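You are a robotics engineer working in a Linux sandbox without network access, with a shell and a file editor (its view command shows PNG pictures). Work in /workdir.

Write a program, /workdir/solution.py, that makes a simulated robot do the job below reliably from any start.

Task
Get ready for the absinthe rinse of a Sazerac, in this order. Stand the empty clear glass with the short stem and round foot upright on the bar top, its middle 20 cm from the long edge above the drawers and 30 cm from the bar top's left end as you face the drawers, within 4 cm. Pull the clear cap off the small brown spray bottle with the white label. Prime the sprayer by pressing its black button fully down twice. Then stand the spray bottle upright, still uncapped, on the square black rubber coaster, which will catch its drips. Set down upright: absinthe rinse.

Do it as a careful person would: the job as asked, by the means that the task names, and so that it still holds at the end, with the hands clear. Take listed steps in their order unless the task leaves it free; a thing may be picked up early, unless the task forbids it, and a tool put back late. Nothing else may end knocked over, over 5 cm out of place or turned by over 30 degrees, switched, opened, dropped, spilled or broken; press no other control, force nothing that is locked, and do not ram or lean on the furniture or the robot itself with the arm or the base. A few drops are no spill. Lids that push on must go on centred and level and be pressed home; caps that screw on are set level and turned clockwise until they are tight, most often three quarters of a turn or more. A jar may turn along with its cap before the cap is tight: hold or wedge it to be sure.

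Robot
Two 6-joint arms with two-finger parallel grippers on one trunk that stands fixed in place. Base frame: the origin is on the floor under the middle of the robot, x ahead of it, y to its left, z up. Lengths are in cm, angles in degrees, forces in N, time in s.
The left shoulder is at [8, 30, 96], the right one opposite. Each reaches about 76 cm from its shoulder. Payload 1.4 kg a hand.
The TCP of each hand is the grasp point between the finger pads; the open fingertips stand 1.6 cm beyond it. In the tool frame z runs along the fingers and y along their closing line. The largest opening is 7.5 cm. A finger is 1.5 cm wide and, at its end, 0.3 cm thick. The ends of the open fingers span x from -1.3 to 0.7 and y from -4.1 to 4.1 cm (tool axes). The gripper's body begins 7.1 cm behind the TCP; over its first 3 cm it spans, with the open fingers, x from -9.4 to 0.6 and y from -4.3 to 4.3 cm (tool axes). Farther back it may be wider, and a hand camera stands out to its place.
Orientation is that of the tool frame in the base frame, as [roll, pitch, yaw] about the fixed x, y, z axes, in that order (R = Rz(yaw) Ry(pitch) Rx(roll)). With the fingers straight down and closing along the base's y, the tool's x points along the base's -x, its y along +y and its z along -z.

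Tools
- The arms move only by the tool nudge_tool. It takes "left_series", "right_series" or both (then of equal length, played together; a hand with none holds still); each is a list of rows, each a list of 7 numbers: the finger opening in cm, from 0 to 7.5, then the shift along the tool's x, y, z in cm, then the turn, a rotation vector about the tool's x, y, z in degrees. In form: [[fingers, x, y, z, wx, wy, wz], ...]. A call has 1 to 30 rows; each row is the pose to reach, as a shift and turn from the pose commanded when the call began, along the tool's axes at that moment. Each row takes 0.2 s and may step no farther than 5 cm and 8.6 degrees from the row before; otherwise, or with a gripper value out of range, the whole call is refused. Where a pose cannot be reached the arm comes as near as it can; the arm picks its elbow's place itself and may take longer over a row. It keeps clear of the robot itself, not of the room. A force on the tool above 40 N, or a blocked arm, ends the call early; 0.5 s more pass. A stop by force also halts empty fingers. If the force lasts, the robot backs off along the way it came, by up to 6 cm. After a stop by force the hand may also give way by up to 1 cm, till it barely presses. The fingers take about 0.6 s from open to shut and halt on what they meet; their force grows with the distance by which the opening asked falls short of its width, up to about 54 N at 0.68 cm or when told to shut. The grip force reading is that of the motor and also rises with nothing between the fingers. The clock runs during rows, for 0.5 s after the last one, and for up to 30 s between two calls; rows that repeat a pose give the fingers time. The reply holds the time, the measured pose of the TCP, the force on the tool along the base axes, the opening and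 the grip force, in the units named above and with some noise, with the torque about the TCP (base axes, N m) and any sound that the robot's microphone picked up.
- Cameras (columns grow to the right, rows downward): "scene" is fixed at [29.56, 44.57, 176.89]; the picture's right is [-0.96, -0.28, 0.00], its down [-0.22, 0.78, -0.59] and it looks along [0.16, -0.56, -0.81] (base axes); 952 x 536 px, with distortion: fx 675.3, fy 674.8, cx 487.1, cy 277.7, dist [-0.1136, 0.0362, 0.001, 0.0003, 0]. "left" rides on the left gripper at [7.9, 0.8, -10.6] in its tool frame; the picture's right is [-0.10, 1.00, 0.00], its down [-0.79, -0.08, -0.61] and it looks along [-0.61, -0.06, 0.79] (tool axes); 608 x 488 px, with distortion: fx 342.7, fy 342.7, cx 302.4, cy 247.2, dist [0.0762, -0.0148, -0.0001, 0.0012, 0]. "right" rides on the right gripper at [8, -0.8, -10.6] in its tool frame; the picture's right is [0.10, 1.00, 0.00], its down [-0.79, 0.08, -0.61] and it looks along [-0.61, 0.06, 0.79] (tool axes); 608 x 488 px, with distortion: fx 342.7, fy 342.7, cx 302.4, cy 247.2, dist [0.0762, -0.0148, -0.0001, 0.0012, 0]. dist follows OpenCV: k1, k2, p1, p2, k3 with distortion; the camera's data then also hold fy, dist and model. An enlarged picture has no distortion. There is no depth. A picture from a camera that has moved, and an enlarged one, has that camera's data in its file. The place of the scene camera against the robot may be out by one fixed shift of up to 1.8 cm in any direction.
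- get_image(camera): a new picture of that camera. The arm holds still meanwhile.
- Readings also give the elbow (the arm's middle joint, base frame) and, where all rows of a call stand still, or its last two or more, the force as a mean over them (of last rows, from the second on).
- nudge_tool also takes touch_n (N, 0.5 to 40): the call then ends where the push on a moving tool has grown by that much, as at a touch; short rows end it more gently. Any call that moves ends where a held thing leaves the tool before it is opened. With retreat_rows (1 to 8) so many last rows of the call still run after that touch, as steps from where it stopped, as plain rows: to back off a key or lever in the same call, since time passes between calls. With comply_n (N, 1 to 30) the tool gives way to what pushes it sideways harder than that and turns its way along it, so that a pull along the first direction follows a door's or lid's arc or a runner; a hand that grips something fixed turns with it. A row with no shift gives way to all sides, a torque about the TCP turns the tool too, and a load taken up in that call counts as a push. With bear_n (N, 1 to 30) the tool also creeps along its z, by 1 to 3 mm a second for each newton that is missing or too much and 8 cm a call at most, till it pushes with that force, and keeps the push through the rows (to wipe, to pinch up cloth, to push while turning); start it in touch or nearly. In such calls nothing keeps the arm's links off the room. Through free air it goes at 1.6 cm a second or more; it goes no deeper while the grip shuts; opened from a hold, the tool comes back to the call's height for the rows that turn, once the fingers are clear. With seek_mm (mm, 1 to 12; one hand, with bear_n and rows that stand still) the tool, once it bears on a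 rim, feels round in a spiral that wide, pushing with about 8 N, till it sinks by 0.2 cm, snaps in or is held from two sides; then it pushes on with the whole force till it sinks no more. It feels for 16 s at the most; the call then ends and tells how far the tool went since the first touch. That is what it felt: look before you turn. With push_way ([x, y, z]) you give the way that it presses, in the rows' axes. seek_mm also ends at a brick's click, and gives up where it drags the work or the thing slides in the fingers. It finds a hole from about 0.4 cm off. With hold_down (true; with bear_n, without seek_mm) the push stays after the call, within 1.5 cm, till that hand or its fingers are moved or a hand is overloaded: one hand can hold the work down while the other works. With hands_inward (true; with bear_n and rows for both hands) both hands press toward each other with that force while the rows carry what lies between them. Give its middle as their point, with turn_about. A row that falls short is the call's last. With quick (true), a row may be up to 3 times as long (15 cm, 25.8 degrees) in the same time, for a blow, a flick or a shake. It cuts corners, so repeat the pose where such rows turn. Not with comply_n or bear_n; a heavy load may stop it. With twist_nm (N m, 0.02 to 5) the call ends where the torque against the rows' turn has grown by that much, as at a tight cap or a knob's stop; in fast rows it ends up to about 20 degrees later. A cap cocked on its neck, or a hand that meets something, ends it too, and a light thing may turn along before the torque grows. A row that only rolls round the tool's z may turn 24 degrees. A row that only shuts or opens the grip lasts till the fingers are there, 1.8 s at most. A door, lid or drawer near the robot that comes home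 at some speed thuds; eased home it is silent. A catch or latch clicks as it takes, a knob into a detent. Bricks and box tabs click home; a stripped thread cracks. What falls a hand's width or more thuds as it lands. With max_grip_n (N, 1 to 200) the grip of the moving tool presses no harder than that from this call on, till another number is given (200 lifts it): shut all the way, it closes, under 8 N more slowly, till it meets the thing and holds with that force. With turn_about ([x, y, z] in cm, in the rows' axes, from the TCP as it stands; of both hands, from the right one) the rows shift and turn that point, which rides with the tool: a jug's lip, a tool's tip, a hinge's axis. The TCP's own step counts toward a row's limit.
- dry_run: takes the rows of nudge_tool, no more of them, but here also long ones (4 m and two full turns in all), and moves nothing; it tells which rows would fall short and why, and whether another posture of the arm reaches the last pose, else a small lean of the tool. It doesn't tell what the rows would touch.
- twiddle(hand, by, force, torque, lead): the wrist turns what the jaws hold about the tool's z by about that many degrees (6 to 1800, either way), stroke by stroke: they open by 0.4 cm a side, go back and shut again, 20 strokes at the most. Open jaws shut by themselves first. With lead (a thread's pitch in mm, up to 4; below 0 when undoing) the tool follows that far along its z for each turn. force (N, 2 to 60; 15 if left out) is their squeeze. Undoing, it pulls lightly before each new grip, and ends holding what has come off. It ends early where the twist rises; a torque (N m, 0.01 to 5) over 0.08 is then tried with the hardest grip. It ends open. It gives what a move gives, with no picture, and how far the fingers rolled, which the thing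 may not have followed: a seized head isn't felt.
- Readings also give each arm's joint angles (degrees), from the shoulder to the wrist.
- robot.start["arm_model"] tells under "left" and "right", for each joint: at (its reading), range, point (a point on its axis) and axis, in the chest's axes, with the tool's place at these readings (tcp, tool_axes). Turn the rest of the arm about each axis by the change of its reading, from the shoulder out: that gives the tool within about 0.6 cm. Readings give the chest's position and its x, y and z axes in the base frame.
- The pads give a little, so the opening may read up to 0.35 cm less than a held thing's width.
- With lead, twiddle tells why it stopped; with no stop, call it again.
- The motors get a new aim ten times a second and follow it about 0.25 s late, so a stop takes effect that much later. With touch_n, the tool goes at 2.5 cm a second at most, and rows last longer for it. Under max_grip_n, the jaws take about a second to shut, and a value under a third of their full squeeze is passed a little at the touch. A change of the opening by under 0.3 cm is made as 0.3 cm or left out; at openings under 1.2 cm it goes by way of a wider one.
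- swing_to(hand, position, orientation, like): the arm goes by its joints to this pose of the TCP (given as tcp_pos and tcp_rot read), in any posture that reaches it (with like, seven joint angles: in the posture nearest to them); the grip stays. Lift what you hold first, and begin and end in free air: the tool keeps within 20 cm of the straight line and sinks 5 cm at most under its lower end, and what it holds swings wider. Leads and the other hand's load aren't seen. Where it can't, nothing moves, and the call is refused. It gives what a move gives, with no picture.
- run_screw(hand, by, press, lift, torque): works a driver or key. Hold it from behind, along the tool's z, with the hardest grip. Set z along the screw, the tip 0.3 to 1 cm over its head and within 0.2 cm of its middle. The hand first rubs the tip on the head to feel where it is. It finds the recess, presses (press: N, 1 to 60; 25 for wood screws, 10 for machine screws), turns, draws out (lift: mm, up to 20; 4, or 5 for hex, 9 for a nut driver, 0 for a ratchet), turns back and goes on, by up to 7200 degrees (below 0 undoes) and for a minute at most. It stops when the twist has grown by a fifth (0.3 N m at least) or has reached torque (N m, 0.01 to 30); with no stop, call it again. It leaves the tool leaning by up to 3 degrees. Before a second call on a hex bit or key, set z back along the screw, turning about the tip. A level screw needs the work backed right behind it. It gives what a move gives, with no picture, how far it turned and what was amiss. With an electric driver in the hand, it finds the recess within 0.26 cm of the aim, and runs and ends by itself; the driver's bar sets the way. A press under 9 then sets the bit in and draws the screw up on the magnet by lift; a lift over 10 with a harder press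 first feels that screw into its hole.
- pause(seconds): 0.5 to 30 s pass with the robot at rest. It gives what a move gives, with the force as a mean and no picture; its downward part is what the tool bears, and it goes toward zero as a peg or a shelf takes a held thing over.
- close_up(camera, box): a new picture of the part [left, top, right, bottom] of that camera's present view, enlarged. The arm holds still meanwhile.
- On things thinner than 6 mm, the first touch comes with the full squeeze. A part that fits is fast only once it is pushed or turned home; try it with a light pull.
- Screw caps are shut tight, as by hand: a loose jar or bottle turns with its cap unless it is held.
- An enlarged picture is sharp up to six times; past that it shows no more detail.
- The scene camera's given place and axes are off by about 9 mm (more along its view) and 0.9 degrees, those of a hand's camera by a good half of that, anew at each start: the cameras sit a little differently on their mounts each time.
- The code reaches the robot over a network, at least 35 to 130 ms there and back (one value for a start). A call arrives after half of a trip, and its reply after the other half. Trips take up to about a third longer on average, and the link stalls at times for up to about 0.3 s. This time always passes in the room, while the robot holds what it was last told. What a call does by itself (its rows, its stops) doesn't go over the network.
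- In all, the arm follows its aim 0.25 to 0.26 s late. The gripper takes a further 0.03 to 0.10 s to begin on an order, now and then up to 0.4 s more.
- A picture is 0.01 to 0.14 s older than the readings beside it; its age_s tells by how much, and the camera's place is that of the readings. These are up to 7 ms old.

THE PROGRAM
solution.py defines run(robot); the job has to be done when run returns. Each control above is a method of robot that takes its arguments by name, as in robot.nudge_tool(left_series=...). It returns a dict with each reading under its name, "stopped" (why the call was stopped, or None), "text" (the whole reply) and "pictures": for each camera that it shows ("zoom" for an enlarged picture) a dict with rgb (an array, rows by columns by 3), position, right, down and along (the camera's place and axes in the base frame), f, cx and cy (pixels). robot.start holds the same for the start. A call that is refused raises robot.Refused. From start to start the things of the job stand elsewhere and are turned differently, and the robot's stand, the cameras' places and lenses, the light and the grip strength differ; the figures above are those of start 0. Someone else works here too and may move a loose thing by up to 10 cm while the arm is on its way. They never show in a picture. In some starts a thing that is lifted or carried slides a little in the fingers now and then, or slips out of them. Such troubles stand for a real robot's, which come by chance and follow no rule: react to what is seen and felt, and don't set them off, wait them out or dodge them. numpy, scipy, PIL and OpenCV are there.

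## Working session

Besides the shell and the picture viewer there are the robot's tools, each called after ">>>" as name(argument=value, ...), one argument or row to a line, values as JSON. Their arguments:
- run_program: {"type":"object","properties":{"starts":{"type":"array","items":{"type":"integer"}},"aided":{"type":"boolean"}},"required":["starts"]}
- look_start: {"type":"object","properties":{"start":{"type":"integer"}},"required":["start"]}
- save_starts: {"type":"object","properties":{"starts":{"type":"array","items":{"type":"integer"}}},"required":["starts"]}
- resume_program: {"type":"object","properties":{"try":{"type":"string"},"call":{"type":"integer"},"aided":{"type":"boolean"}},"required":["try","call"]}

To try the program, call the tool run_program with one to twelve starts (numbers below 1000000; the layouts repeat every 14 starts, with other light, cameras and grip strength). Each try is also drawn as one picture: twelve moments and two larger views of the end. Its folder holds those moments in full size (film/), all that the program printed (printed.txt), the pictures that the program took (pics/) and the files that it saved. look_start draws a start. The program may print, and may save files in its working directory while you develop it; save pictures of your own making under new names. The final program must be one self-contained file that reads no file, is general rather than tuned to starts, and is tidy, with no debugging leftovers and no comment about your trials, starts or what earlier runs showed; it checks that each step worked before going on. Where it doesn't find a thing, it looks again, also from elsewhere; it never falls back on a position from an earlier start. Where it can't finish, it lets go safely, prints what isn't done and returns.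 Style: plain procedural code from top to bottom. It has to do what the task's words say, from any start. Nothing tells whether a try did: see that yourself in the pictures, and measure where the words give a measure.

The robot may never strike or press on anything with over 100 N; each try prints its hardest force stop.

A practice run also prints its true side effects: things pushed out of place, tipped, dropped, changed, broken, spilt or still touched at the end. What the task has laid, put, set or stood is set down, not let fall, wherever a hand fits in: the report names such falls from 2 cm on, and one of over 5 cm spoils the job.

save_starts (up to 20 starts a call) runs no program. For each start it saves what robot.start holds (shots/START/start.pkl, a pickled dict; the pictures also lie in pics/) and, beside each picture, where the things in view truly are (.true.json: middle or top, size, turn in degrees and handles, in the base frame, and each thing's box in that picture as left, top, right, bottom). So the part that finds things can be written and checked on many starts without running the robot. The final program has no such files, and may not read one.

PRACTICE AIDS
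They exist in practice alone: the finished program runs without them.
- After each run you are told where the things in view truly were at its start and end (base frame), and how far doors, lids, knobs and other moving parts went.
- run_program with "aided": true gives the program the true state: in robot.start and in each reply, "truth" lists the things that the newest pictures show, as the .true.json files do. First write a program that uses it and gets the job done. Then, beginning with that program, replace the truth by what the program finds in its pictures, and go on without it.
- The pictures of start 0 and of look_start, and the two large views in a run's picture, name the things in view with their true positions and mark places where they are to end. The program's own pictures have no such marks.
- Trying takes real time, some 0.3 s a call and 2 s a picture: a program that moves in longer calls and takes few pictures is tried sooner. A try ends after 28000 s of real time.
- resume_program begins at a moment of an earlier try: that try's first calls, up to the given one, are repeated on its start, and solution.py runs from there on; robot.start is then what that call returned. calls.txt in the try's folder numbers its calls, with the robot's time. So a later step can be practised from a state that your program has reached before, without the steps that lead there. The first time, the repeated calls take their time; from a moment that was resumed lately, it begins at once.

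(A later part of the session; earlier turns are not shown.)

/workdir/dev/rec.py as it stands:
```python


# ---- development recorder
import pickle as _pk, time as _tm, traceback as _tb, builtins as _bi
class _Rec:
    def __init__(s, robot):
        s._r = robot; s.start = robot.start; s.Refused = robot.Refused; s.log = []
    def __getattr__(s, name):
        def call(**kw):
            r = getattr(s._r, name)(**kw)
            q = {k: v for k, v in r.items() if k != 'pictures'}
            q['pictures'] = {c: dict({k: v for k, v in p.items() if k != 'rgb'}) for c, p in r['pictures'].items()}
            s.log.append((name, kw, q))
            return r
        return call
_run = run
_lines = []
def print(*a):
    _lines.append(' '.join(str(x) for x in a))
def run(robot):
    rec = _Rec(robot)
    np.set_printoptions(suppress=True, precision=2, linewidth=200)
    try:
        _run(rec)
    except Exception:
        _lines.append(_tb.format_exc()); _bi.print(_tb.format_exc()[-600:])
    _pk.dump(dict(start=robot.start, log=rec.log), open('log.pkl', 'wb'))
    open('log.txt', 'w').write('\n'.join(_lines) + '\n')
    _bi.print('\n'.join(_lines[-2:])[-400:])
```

```bash
cd /workdir && ls && wc -l src/*.py dev/*.py && cat build.sh
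```

```text
build.sh
cache
dev
pics
runs
shots
solution.py
src
start0
  229 src/10_base.py
  223 src/20_camera.py
  125 src/30_find.py
   38 dev/ba.py
   19 dev/expA.py
   30 dev/expB.py
   41 dev/expC.py
   45 dev/exp_common.py
   33 dev/explore1.py
   44 dev/fing.py
   47 dev/kin.py
   88 dev/off.py
   29 dev/rec.py
   95 dev/reg.py
   20 dev/survey0.py
   22 dev/t1.py
   18 dev/t10.py
   15 dev/t11.py
   21 dev/t12.py
   17 dev/t13.py
   22 dev/t14.py
   22 dev/t15.py
   14 dev/t2.py
   12 dev/t3.py
   16 dev/t4.py
   11 dev/t5.py
   20 dev/t6.py
   32 dev/t7.py
   36 dev/t8.py
   14 dev/t9.py
   33 dev/util.py
 1431 total
#!/bin/bash
# usage: build.sh extra files...   (dev build with recorder)
cat src/[1-3]*.py "$@" dev/rec.py > solution.py && python -c "import ast;ast.parse(open('solution.py').read())"
```

```bash
cd /workdir && cat src/10_base.py
```

```text
"""Absinthe rinse: place the glass, uncap and prime the atomiser, stand it on its coaster.

Lengths are in cm and angles in degrees, in the robot's base frame. A hand's pose is
(x, y, z, yaw, tilt): the fingers point towards `yaw`, raised by `tilt` from straight down,
and close along a level line.
"""
import cv2
import numpy as np
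from scipy.optimize import least_squares
from scipy.spatial.transform import Rotation

BAR_Z, SLAB, COASTER_HEIGHT = 93.0, 4.0, 0.4
HANDS = ('left', 'right')
OUTWARD = {'left': 1.0, 'right': -1.0}
ARM_BASE = {'left': np.array([6.0, 30.0, 96.0]), 'right': np.array([6.0, -30.0, 96.0])}
UPPER_ARM, FOREARM, WRIST_LINK, ELBOW_KINK = 26.4, 25.23, 7.39, 13.76
WRIST_TO_TCP = np.array([4.35, 0.0, 16.66])
FRICTION = np.array([0.15, 0.55, 0.4, 0.3, 0.3, 0.25])
STIFFNESS = np.array([80.0, 80.0, 80.0, 10.0, 10.0, 10.0])
OPEN = 7.5
UP = np.array([0.0, 0.0, 1.0])


# ---------------------------------------------------------------- kinematics

def turn(vector):
    return Rotation.from_rotvec(vector, degrees=True).as_matrix()


def heading(yaw):
    yaw = np.radians(yaw)
    return np.stack([np.cos(yaw), np.sin(yaw), 0 * yaw], -1)


def bearing(vector):
    return np.degrees(np.arctan2(vector[..., 1], vector[..., 0]))


def tool_axes(pose):
    ahead, tilt = heading(pose[..., 3]), np.radians(pose[..., 4:5])
    x = -np.cos(tilt) * ahead - np.sin(tilt) * UP
    z = np.sin(tilt) * ahead - np.cos(tilt) * UP
    return np.stack([x, np.cross(z, x), z], -1)


def joint_angles(hand, tcp, axes):
    """The six joint angles for a tool pose, and the distance from shoulder to wrist."""
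    x, y, z = axes[..., 0], axes[..., 1], axes[..., 2]
    centre = tcp - axes @ WRIST_TO_TCP - ARM_BASE[hand]
    swing = bearing(centre)
    ahead, across = heading(swing), heading(swing + 90)
    side = np.arcsin(np.clip((z * across).sum(-1), -1, 1))
    pitch = np.arctan2((z * ahead).sum(-1), z[..., 2]) % (2 * np.pi)
    out = np.hypot(centre[..., 0], centre[..., 1]) - 2.0 - WRIST_LINK * np.sin(pitch)
    high = centre[..., 2] - WRIST_LINK * np.cos(pitch)
    span = np.hypot(out, high)
    bend = np.arccos(np.clip((span ** 2 - UPPER_ARM ** 2 - FOREARM ** 2) / (2 * UPPER_ARM * FOREARM), -1, 1))
    shoulder = np.arctan2(out, high) - np.arctan2(FOREARM * np.sin(bend), UPPER_ARM + FOREARM * np.cos(bend))
    elbow = bend + np.radians(ELBOW_KINK)
    back = -np.cos(pitch)[..., None] * ahead + np.sin(pitch)[..., None] * UP
    roll = np.arctan2((back * y).sum(-1), -(back * x).sum(-1))
    angles = [np.radians(swing), shoulder, elbow, pitch - shoulder - elbow, side, roll]
    return np.degrees(np.stack(angles, -1)), span


def arm_frames(hand, angles):
    """TCP and tool axes for joint angles, and the shoulder, elbow, wrist and wrist centre."""
    ahead, across = heading(angles[..., 0]), heading(angles[..., 0] + 90)
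    shoulder, elbow, wrist, side, roll = (np.radians(angles[..., k:k + 1]) for k in range(1, 6))
    pitch = shoulder + elbow + wrist
    joints = [ARM_BASE[hand] + 2.0 * ahead]
    for length, slope in ((UPPER_ARM, shoulder), (FOREARM, shoulder + elbow - np.radians(ELBOW_KINK)),
                          (WRIST_LINK, pitch)):
        link = np.sin(slope) * ahead + np.cos(slope) * UP
        joints.append(joints[-1] + length * link)
    z = np.cos(side) * link + np.sin(side) * across
    back = -np.cos(pitch) * ahead + np.sin(pitch) * UP
    x = -np.cos(roll) * back - np.sin(roll) * np.cross(z, back)
    axes = np.stack([x, np.cross(z, x), z], -1)
    return joints[-1] + axes @ WRIST_TO_TCP, axes, joints


def joint_errors(state, hand, angles):
    """By how much each joint truly stands off its reading: a steady offset and sag under gravity."""
    lever = np.sin(np.radians(np.cumsum(angles[..., 1:4], -1) - [0, ELBOW_KINK, 0]))
    torque = np.cumsum((lever * [8.5, 5.0, 1.4])[..., ::-1], -1)[..., ::-1]
    errors = np.zeros(angles.shape) + state['offsets'][hand]
    errors[..., 1:4] += state['sag'] * (torque - [9.0, 5.5, 0.9])
    return errors


def read_pose(reply, hand):
    axes = Rotation.from_euler('xyz', reply[hand + '_tcp_rot'], degrees=True).as_matrix()
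    return np.array(reply[hand + '_tcp_pos'], float), axes


def read_angles(state, hand):
    return joint_angles(hand, *read_pose(state['reply'], hand))[0]


def true_pose(state, hand):
    angles = read_angles(state, hand)
    tcp, axes, _ = arm_frames(hand, angles + joint_errors(state, hand, angles))
    yaw = bearing(axes[:, 1]) - 90
    tilt = np.degrees(np.arctan2(axes[:, 2] @ heading(yaw), -axes[2, 2]))
    return np.array([*tcp, (yaw + 180) % 360 - 180, tilt])


def motor_angles(state, hand, poses):
    """The joint readings at which the hand truly has these poses."""
    angles = joint_angles(hand, poses[..., :3], tool_axes(poses))[0]
    return angles - joint_errors(state, hand, angles)


# ---------------------------------------------------------------- motion

def lead_for(lead, change):
    """Each joint's command leads by its friction in the way that the joint is to go."""
    return np.where(change > 0, np.maximum(lead, np.minimum(lead + 10 * change, FRICTION)),
                    np.minimum(lead, np.maximum(lead + 10 * change, -FRICTION)))


def windup(hand, angles):
    """How far each joint's command must lead for the hand to press down with 1 N."""
    tcp = arm_frames(hand, angles)[0]
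    drops = tcp[..., None, 2] - arm_frames(hand, angles[..., None, :] + 0.01 * np.eye(6))[0][..., 2]
    return np.degrees(drops / 100 / np.radians(0.01) / STIFFNESS)


def send(state, hand, angles, press=None, **options):
    """Plays joint angles on one arm, a row each, while its downward force goes over to `press`.

    Returns why it did not get through the rows, or None.
    """
    press = state['press'][hand] if press is None else press
    forces = np.linspace(state['press'][hand], press, len(angles) + 1)[1:]
    state['press'][hand] = press
    commands = []
    for row, force in zip(angles, forces):
        state['lead'][hand] = lead_for(state['lead'][hand], row - state['aim'][hand])
        state['aim'][hand] = row
        commands.append(row + state['lead'][hand] + force * windup(hand, row))
    tcps, frames, _ = arm_frames(hand, np.array(commands))
    for first in range(0, len(tcps), 30):
        origin, axes = state['command'][hand]
        shifts = (tcps[first:first + 30] - origin) @ axes
        turns = Rotation.from_matrix(axes.T @ frames[first:first + 30]).as_rotvec(degrees=True)
        rows = [[state['grip'][hand], *row] for row in np.round(np.hstack([shifts, turns]), 4).tolist()]
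        reply = state['reply'] = state['robot'].nudge_tool(**{hand + '_series': rows}, **options)
        trouble = reply['stopped'] or next((key for key in reply if 'out of reach' in key), None)
        if trouble:
            take_stock(state, hand)
            return trouble
        state['command'][hand] = tcps[first + len(rows) - 1], frames[first + len(rows) - 1]
    return None


def take_stock(state, hand):
    """Takes the arm's command to be where the arm stands."""
    state['command'][hand] = read_pose(state['reply'], hand)
    state['aim'][hand], state['lead'][hand], state['press'][hand] = read_angles(state, hand), np.zeros(6), 0.0


def joint_path(hand, waypoints, step):
    """Rows through joint angles that start and end gently, at most about `step` cm or 2 `step` degrees apart."""
    fine = np.vstack([np.linspace(a, b, 12, endpoint=False) for a, b in zip(waypoints, waypoints[1:])] + [waypoints[-1]])
    tcps, frames, _ = arm_frames(hand, fine)
    turns = Rotation.from_matrix(frames[:-1].transpose(0, 2, 1) @ frames[1:]).magnitude()
    sizes = np.max([np.linalg.norm(np.diff(tcps, axis=0), axis=1), np.degrees(turns) / 2,
                    np.abs(np.diff(fine, axis=0)).max(1) / 3], 0)
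    along = np.append(0, np.cumsum(sizes + 1e-9))
    count = int(along[-1] / step) + 3
    speeds = np.minimum(1.0, np.minimum(np.arange(1, count + 1), np.arange(count, 0, -1)) / 3)
    marks = along[-1] * np.cumsum(speeds) / speeds.sum()
    return np.stack([np.interp(marks, along, column) for column in fine.T], 1)


def swing(state, hand, waypoints, step=3.0, **options):
    """Moves through joint angles."""
    return send(state, hand, joint_path(hand, [state['aim'][hand], *waypoints], step), **options)


def move(state, hand, poses, step=1.0, **options):
    """Moves through poses; those that follow each other are joined by straight lines."""
    poses = np.array(poses, float)
    fine = [np.linspace(a, b, 6, endpoint=False) for a, b in zip(poses, poses[1:])]
    return swing(state, hand, motor_angles(state, hand, np.vstack(fine + [poses[-1]])), step, **options)


def settle(state, hand, tolerance=0.12):
    """The soft joints stop short of their aim: lets the command lead further until the hand is there."""
    aim = state['aim'][hand]
    for _ in range(5):
        if np.linalg.norm(arm_frames(hand, aim)[0] - read_pose(state['reply'], hand)[0]) < tolerance:
            return
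        lead, error = state['lead'][hand], np.clip(aim - read_angles(state, hand), -0.6, 0.6)
        state['lead'][hand] = np.where(error > 0, np.maximum(lead + error, lead_for(lead, error)),
                                       np.minimum(lead + error, lead_for(lead, error)))
        if send(state, hand, [aim]):
            return


def bear(state, hand, force, rate=2.0):
    """Presses down with `force` N, or pulls up below zero, where the hand is aimed; `rate` N a row."""
    count = int(abs(force - state['press'][hand]) / rate) + 1
    return send(state, hand, [state['aim'][hand]] * count, press=force)


def set_grip(state, hand, opening, **options):
    state['grip'][hand] = float(opening)
    rows = [[float(opening), 0, 0, 0, 0, 0, 0]] * 3
    state['reply'] = state['robot'].nudge_tool(**{hand + '_series': rows}, **options)
    return state['reply'][hand + '_grip_width']


def polar_pose(hand, swing, reach, z, tilt, skew=0.0):
    """A pose given from the arm's base; `swing` and `skew` count outward, away from the other arm."""
    swing, skew = OUTWARD[hand] * swing, OUTWARD[hand] * skew
    return np.array([*(ARM_BASE[hand] + reach * heading(swing))[:2], z, swing + skew, tilt])


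def new_state(robot):
    state = {'robot': robot, 'reply': robot.start, 'grip': dict.fromkeys(HANDS, OPEN), 'sag': np.zeros(3),
             'offsets': {hand: np.zeros(6) for hand in HANDS}, 'scene_error': np.zeros(7), 'mount': {},
             'mount_error': {hand: np.zeros(3) for hand in HANDS}, 'matched': [], 'command': {}, 'aim': {}, 'lead': {},
             'press': {}}
    for hand in HANDS:
        take_stock(state, hand)
    return state
```

```bash
cd /workdir && cat src/20_camera.py
```

```text
# ---------------------------------------------------------------- pictures

def as_view(picture):
    """A picture without distortion, with its lens matrix and its camera's stated place and axes."""
    lens = np.array([[picture['f'], 0, picture['cx']], [0, picture.get('fy', picture['f']), picture['cy']], [0, 0, 1]])
    rgb = np.ascontiguousarray(picture['rgb'])
    if 'dist' in picture:
        maps = cv2.initUndistortRectifyMap(lens, np.asarray(picture['dist'], float), None, lens,
                                           rgb.shape[1::-1], cv2.CV_32FC1)
        rgb = cv2.remap(rgb, *maps, cv2.INTER_CUBIC, borderMode=cv2.BORDER_REPLICATE)
    axes = Rotation.from_matrix(np.stack([picture['right'], picture['down'], picture['along']], 1)).as_matrix()
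    return {'rgb': rgb, 'lens': lens, 'axes': axes, 'place': np.array(picture['position'], float)}


def project(view, points):
    seen = (points - view['place']) @ (view['lens'] @ view['axes'].T).T
    return seen[..., :2] / np.maximum(seen[..., 2:], 1e-3)


def on_bar(view, pixels):
    """Where the rays through these pixels meet the plane of the bar top."""
    rays = (pixels - view['lens'][:2, 2]) / np.diag(view['lens'])[:2] @ view['axes'][:, :2].T + view['axes'][:, 2]
    return view['place'] + rays * (BAR_Z - view['place'][2]) / np.minimum(rays[..., 2:], -1e-3)


def bar_to_pixels(view):
    return view['lens'] @ view['axes'].T @ np.column_stack([np.eye(3)[:, :2], BAR_Z * UP - view['place']])


def sample(image, pixels, outside=0.0):
    pixels = np.clip(pixels, -1e4, 1e4).astype(np.float32)
    flat = pixels.reshape(-1, pixels.shape[-2], 2)
    parts = [cv2.remap(image, flat[k:k + 30000], None, cv2.INTER_LINEAR, borderValue=(outside,) * 4)
             for k in range(0, len(flat), 30000)]
    return np.concatenate(parts).reshape(pixels.shape[:-1] + image.shape[2:])


def blur(image, sigma):
    return cv2.GaussianBlur(image, (0, 0), sigma)


def edge_field(rgb, sigma, floor=0.02):
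    """Edge direction at each pixel as a doubled angle, its length near 1 on the crest of any clear edge."""
    level = blur(np.log(rgb.astype(np.float32) + 20), sigma)
    gx, gy = (cv2.Sobel(level, cv2.CV_32F, *order, scale=sigma / 8) for order in ((1, 0), (0, 1)))
    tensor = blur(np.stack([(gx * gx - gy * gy).mean(2), (2 * gx * gy).mean(2), (gx * gx + gy * gy).mean(2)], 2),
                  0.7 * sigma)
    crest = cv2.dilate(tensor[..., 2], np.ones((2 * int(1.5 * sigma + 1) + 1,) * 2, np.uint8))
    return tensor[..., :2] / (crest[..., None] + floor ** 2)


def edge_support(view, field, points, tangents):
    """For each point of an outline: 1 where an edge runs along it, -1 across it, 0 without one."""
    pixels = project(view, points)
    along = project(view, points + 0.05 * tangents) - pixels
    dx, dy = along[..., 0], along[..., 1]
    found = sample(field, pixels)
    return (found[..., 0] * (dy * dy - dx * dx) - found[..., 1] * 2 * dx * dy) / (dx * dx + dy * dy + 1e-9)


def grid(centre, halves, steps):
    spans = [middle + step * np.arange(-round(half / step), round(half / step) + 1)
             for middle, half, step in zip(centre, halves, steps)]
    return np.stack(np.meshgrid(*spans, indexing='ij'), -1).reshape(-1, len(spans))


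def scene_mosaic(state):
    """The scene camera's whole view at twice its sharpness, from four enlarged pictures."""
    height, width = state['robot'].start['pictures']['scene']['rgb'].shape[:2]
    wide, high = int(0.525 * width), int(0.525 * height)
    tiles = [as_view(state['robot'].close_up(camera='scene', box=[left, top, left + wide, top + high])
                     ['pictures']['zoom']) for left in (0, width - wide) for top in (0, height - high)]
    f = max(tile['lens'][0, 0] for tile in tiles)
    corners = np.vstack([(np.array([(0, 0), tile['rgb'].shape[1::-1]]) - tile['lens'][:2, 2]) * f / tile['lens'][0, 0]
                         for tile in tiles])
    lens = np.array([[f, 0, -corners[:, 0].min()], [0, f, -corners[:, 1].min()], [0, 0, 1]])
    rgb = np.zeros((int(np.ptp(corners[:, 1])), int(np.ptp(corners[:, 0])), 3), np.uint8)
    for border in (cv2.BORDER_REPLICATE, cv2.BORDER_TRANSPARENT):
        for tile in tiles:
            cv2.warpAffine(tile['rgb'], (lens @ np.linalg.inv(tile['lens']))[:2], rgb.shape[1::-1], rgb,
                           cv2.INTER_LINEAR, border)
    state['scene_stated'] = tiles[0]['place'], tiles[0]['axes']
    return corrected_scene(state, {'rgb': rgb, 'lens': lens})


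def corrected_scene(state, view):
    """The scene camera's view placed by the calibration: its own error, and the trunk's turn."""
    error, (place, axes) = state['scene_error'], state['scene_stated']
    trunk = turn(error[6] * UP)
    return dict(view, axes=trunk @ turn(error[:3]) @ axes, place=trunk @ (place + error[3:6]))


def hand_view(state, hand):
    """A new picture from a hand, placed by the calibration as it stands."""
    view = as_view(state['robot'].get_image(camera=hand)['pictures'][hand])
    tcp, axes = read_pose(state['reply'], hand)
    if hand not in state['mount']:
        state['mount'][hand] = (view['place'] - tcp) @ axes, axes.T @ view['axes']
    return placed(state, dict(view, hand=hand, angles=joint_angles(hand, tcp, axes)[0],
                              opening=state['reply'][hand + '_grip_width']))


def placed(state, view, play=0.0):
    hand = view['hand']
    tcp, axes, _ = arm_frames(hand, view['angles'] + joint_errors(state, hand, view['angles']) + play)
    place, mount_axes = state['mount'][hand]
    twist = turn(state['mount_error'][hand])
    return dict(view, tcp=tcp, tool=axes, axes=axes @ twist @ mount_axes,
                place=tcp + axes @ (FINGERTIPS + twist @ (place - FINGERTIPS)))


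# ---------------------------------------------------------------- calibration

FINGERTIPS = np.array([0.6, 0.0, 1.6])
FINGER_EDGES = np.array([[[0.6, 0.0, 1.6], [-0.88, 0.0, 1.6]], [[-0.88, 0.0, 1.6], [-4.3, 0.0, -3.58]],
                         [[0.7, 0.13, 1.6], [0.7, 0.63, -1.24]], [[0.7, 0.63, -1.24], [0.7, 1.58, -3.5]]])


def fit_mount(state, hand, views):
    """Finds where the camera sits on its hand from the outline of the open fingers."""
    share = np.linspace(0.1, 0.9, 10)[:, None, None]
    spans = FINGER_EDGES[:, 1] - FINGER_EDGES[:, 0]
    points = (FINGER_EDGES[:, 0] + share * spans).reshape(-1, 3) + [0, OPEN / 2 + 0.06, 0]
    tangents = np.tile(spans / np.linalg.norm(spans, axis=1, keepdims=True), (len(share), 1))
    points, tangents = (np.vstack([part, part * [1, -1, 1]]) for part in (points, tangents))
    place, axes = state['mount'][hand]
    view = {'lens': views[0]['lens'], 'place': place, 'axes': axes}
    shift = np.zeros(3)
    for sigma, floor, halves, steps in ((2.0, 0.02, (1.5, 1.5, 2.4), (0.1, 0.1, 0.2)),
                                        (0.8, 0.08, (0.16, 0.16, 0.4), (0.02, 0.02, 0.04))):
        field = np.mean([edge_field(each['rgb'], sigma, floor) for each in views], 0)
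        shifts = shift + grid(np.zeros(3), halves, steps) @ axes.T
        shift = shifts[edge_support(view, field, points - shifts[:, None], tangents).mean(1).argmax()]
    state['mount'][hand] = place + shift, axes


def speckle(grey, fine, coarse):
    detail = blur(grey, fine) - blur(grey, coarse)
    return detail / np.sqrt(blur(detail * detail, 2 * coarse) + 1e-4)


def log_grey(rgb):
    return np.log(cv2.cvtColor(rgb, cv2.COLOR_RGB2GRAY).astype(np.float32) + 15)


def match_patches(scene, view, radius, fine, half_w, half_h):
    """Pairs of pixels (hand picture, scene picture) that show the same patch of the stone."""
    grey = log_grey(view['rgb'])
    height, width = grey.shape
    to_scene = bar_to_pixels(scene) @ np.linalg.inv(bar_to_pixels(view))
    size = (width + 2 * radius, height + 2 * radius)
    stretched = to_scene @ np.array([[1, 0, -radius], [0, 1 / 3, -radius - 1 / 3], [0, 0, 1]])
    expected = cv2.warpPerspective(log_grey(scene['rgb']), stretched, (size[0], 3 * size[1]),
                                   flags=cv2.INTER_LINEAR | cv2.WARP_INVERSE_MAP, borderMode=cv2.BORDER_REPLICATE)
    expected = speckle(cv2.resize(expected, size, interpolation=cv2.INTER_AREA), fine, 5 * fine)
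    seen = speckle(grey, fine, 5 * fine)
    centres = np.mgrid[half_w + 12:width - half_w - 12:26, half_h + 10:height - half_h:22].reshape(2, -1).T
    pairs = []
    for u, v in centres[np.linalg.norm(on_bar(view, centres) - view['place'], axis=1) < 65]:
        scores = cv2.matchTemplate(expected[v - half_h:v + half_h + 2 * radius, u - half_w:u + half_w + 2 * radius],
                                   seen[v - half_h:v + half_h, u - half_w:u + half_w], cv2.TM_CCOEFF_NORMED)
        _, best, _, (i, j) = cv2.minMaxLoc(scores)
        if best > 0.35 and 0 < i < 2 * radius and 0 < j < 2 * radius:
            di, dj = ((a - c) / (2 * (a - 2 * b + c) - 1e-9) for a, b, c in (scores[j, i - 1:i + 2], scores[j - 1:j + 2, i]))
            there = to_scene @ [u + i + di - radius, v + j + dj - radius, 1]
            pairs.append([u, v, *there[:2] / there[2]])
    return np.array(pairs).reshape(-1, 4)


def match_stone(scene, view):
    """Matches the bar top's speckle between a hand picture and the scene, coarse to fine."""
    for radius, fine, half_w, half_h, tolerance in ((80, 2.0, 32, 22, 6.0), (20, 1.5, 24, 16, 3.0),
                                                    (6, 1.2, 24, 16, 1.5)):
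        pairs = match_patches(scene, view, radius, fine, half_w, half_h)
        if len(pairs) < 15:
            return None
        points = on_bar(scene, pairs[:, 2:])
        agree = cv2.findHomography(points[:, :2], pairs[:, :2], cv2.RANSAC, tolerance, maxIters=4000)[1].ravel() > 0
        if agree.sum() < 15:
            return None
        pairs, points = pairs[agree], points[agree]

        def shifted(change, view=view):
            return dict(view, axes=turn(change[:3]) @ view['axes'], place=view['place'] + change[3:])

        view = shifted(least_squares(lambda change: np.append(project(shifted(change), points) - pairs[:, :2],
                                                              0.2 * change), np.zeros(6), loss='soft_l1').x)
    return pairs[np.linspace(0, len(pairs) - 1, min(len(pairs), 60)).astype(int)] if len(pairs) >= 30 else None


def calibrate(state):
    """Fits the scene camera's place and the arms' joint offsets to all matched hand pictures."""
    views = state['matched']
    shared = [0.6] * 3 + [1.5] * 3 + [2.5] + [0.06, 0.15, 0.5] + ([2.0] * 6 + [0.35] * 3) * 2
    count, spread = len(shared), np.array(shared + [0.25, 0.1, 0.1, 0.15, 0.2, 0.25] * len(views))

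    def adopt(values):
        state['scene_error'], state['sag'] = values[:7], values[7:10]
        for hand, own in zip(HANDS, values[10:count].reshape(2, 9)):
            state['offsets'][hand], state['mount_error'][hand] = own[:6], own[6:]
        state['scene'] = corrected_scene(state, state['scene'])

    def misfit(values):
        adopt(values)
        plays = values[count:].reshape(-1, 6)
        return np.concatenate([(project(placed(state, view, play), on_bar(state['scene'], view['pairs'][:, 2:]))
                                - view['pairs'][:, :2]).ravel() for view, play in zip(views, plays)])

    values = np.zeros(len(spread))
    owner = np.repeat(np.arange(len(views)), [2 * len(view['pairs']) for view in views])
    for _ in range(5):
        errors = misfit(values)
        slopes = np.zeros((len(errors), len(values)))
        for k in range(count + 6):
            nudged = values.copy()
            nudged[k if k < count else slice(k, None, 6)] += 0.01
            slopes[np.arange(len(errors)), k if k < count else k + 6 * owner] = (misfit(nudged) - errors) / 0.01
        weights = 1 / np.hypot(1, errors / (3 * np.median(np.abs(errors)) + 0.3))
        values = values - np.linalg.solve(slopes.T @ (slopes * weights[:, None]) + np.diag(spread ** -2),
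                                          slopes.T @ (errors * weights) + values / spread ** 2)
    return np.median(np.abs(misfit(values)))
```

```bash
cd /workdir && cat src/30_find.py
```

```text
# ---------------------------------------------------------------- finding things

def wall(*profile):
    """Points up both sides of a round thing's outline: radius, height, slope, and 1 or -1 for the side."""
    rows = []
    for (r0, z0), (r1, z1) in zip(profile, profile[1:]):
        count = max(1, round(np.hypot(r1 - r0, z1 - z0) / 0.55))
        rows += [(r0 + share * (r1 - r0), z0 + share * (z1 - z0), (r1 - r0) / (z1 - z0), side)
                 for share in (np.arange(count) + 0.5) / count for side in (1, -1)]
    return rows


def ring(radius, height, half_arc, count):
    """Points on a level circle: radius, height, angle from the viewer's side, and 0."""
    return [(radius, height, half_arc * (2 * (k + 0.5) / count - 1), 0) for k in range(count)]


def flanks(radius, heights):
    return [(radius, height, angle, 0) for height in heights for angle in (-90, 90)]


BROWN, LIGHT = 0, 1
SHAPES = {
    'glass': {
        'edges': wall((3.08, 5.2), (3.75, 11.2)) + ring(3.72, 11.48, 180, 32) + ring(3.38, 0.2, 110, 12)
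        + ring(2.75, 5.1, 70, 6),
        'contrasts': [(LIGHT, 0.15, flanks(2.4, (6, 7.5, 9, 10.5)), flanks(4.6, (6, 7.5, 9, 10.5)))]},
    'bottle': {
        'edges': wall((1.92, 0.5), (1.93, 6.9), (1.72, 7.4), (1.15, 8.0)) + wall((1.14, 8.5), (1.14, 9.95))
        + ring(1.96, 3.15, 80, 8) + ring(1.96, 5.38, 80, 8) + ring(1.12, 8.4, 70, 5) + ring(1.08, 10.05, 70, 5)
        + ring(1.82, 0.02, 60, 4),
        'contrasts': [(BROWN, 0.15, flanks(1.1, (1.2, 2.2, 6.3, 7.0)), flanks(2.8, (1.2, 2.2, 6.3, 7.0))),
                      (BROWN, 0.1, ring(1.9, 7.0, 50, 3), ring(1.1, 9.2, 50, 3)),
                      (LIGHT, 0.3, ring(2.0, 3.6, 85, 6) + ring(2.0, 4.95, 85, 6),
                       ring(1.9, 2.5, 85, 6) + ring(1.9, 6.0, 85, 6))]},
    'cap': {'edges': wall((1.0, 0.15), (1.0, 2.15)) + ring(0.95, 2.2, 180, 8), 'contrasts': []}}


def outline(view, rows, bases):
    """Points and tangents of a round thing as the view would see it, standing at each of `bases`."""
    radius, height, slope, side = np.array(rows).T
    to_camera = (view['place'] - bases)[:, None]
    grazing = (radius - slope * (height - to_camera[..., 2])) / np.hypot(to_camera[..., 0], to_camera[..., 1])
    angle = np.where(side == 0, slope, side * np.degrees(np.arccos(np.clip(grazing, -1, 1))))
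    out = heading(bearing(to_camera) + angle)
    tangents = np.where((side == 0)[:, None], out[..., [1, 0, 2]] * [-1, 1, 0], slope[:, None] * out + UP)
    return bases[:, None] + radius[:, None] * out + height[:, None] * UP, tangents


def fields(view, blur_cm, near):
    """Edge and colour fields of a view, smoothed over about `blur_cm` for things at `near`."""
    sigma = np.clip(blur_cm * view['lens'][0, 0] / np.linalg.norm(near - view['place']), 0.7, 5.0)
    level = np.log(blur(view['rgb'].astype(np.float32), sigma + 0.5) + 10)
    return edge_field(view['rgb'], sigma), np.stack([level[..., 0] - level[..., 2], level.mean(2)], 2)


def likeness(view, field, name, bases):
    """How well the picture fits the thing standing at each of `bases`."""
    edges, colours = field
    score = edge_support(view, edges, *outline(view, SHAPES[name]['edges'], bases)).mean(1)
    for channel, weight, *probes in SHAPES[name]['contrasts']:
        more, less = (sample(colours, project(view, outline(view, rows, bases)[0]), np.nan)[..., channel]
                      for rows in probes)
        score += weight * np.clip(np.nan_to_num(more - less) / 0.3, -1, 1).mean(1)
    return score


def search(views, name, centre, halves):
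    """The best place for a round thing within `halves` of `centre`, and how well it fits there."""
    best = np.asarray(centre, float)
    for step, blur_cm in ((0.4, 0.22), (0.12, 0.08), (0.03, 0.04)):
        bases = grid(best, halves, [step] * 3)
        scores = np.mean([likeness(view, fields(view, blur_cm, best), name, bases) for view in views], 0)
        best, halves = bases[scores.argmax()], np.minimum(halves, 2 * step)
    return best, scores.max()


def search_coaster(view, centre, halves):
    """Finds the coaster by its thin light ring on an otherwise plain face."""
    spans = [middle + np.arange(-half - 4.5, half + 4.5, 0.1) for middle, half in zip(centre[:2], halves)]
    points = np.stack(np.meshgrid(*spans, [BAR_Z + COASTER_HEIGHT], indexing='ij'), -1)[:, :, 0]
    grey = sample(blur(log_grey(view['rgb']), 0.6), project(view, points), np.nan)
    detail = np.nan_to_num(np.clip(blur(grey, 1.0) - blur(grey, 3.0), -0.04, 0.04))
    radius = np.hypot(*np.mgrid[-43:44, -43:44]).astype(np.float32) / 10
    disc, line = (radius < 4.2).astype(np.float32), np.exp(-((radius - 3.7) / 0.12) ** 2)
    line = (line - blur(line, 3.0)) * disc
    energy = cv2.filter2D(detail * detail, -1, disc) + 0.003 ** 2 * disc.sum()
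    scores = (cv2.filter2D(detail, -1, line / np.linalg.norm(line)) / np.sqrt(energy))[45:-45, 45:-45]
    best = np.unravel_index(scores.argmax(), scores.shape)
    return points[45:-45, 45:-45][best] - COASTER_HEIGHT * UP, scores.max()


def off_stone(view, stone):
    """For each pixel, from 0 to 1, how much browner or lighter it is than the stone at the points `stone`."""
    colours = fields(view, 0.0, stone[0])[1]
    usual = np.nanmedian(sample(colours, project(view, stone), np.nan), 0)
    return np.clip(((colours - usual) / [0.3, 1.0]).max(2) * 2 - 1, 0, 1)


def border_support(views, starts, along, outward, length):
    """How well the slab's border, as a line from each of `starts`, parts stone from other things."""
    total = np.zeros(len(starts))
    for view in views:
        side_seen = ((view['place'] - starts) * outward).sum(1) > 0
        line = (starts - SLAB * side_seen[:, None] * UP)[:, None] + np.arange(1, length, 1.5)[:, None] * along[:, None]
        for gap in (0.25, 1.0):
            outside, inside = (sample(view['off stone'], project(view, line + way * outward[:, None]), np.nan)
                               for way in (gap, -gap))
            total += np.nansum(outside * (1 - inside) - inside * (1 - outside), 1) / 2
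    return 1.5 * total


def find_corner(views, stone):
    """The bar top's front left corner, the yaw of its left end, and how many cm of each border were seen."""
    views = [dict(view, **{'off stone': off_stone(view, stone)}) for view in views]
    depth, yaw = grid((42, 0), (22, 9), (0.2, 0.3)).T
    starts = depth[:, None] * heading(yaw) + 50 * heading(yaw + 90) + BAR_Z * UP
    front = border_support(views, starts, heading(yaw - 90), -heading(yaw), 100)
    start, yaw = starts[front.argmax()], yaw[front.argmax()]
    starts = start + np.arange(-45, 50, 0.2)[:, None] * heading(yaw + 90)
    yaws = np.full(len(starts), yaw)
    end = border_support(views, starts, heading(yaws), heading(yaws + 90), 45)
    return starts[end.argmax()], yaw, min(front.max(), end.max())
```

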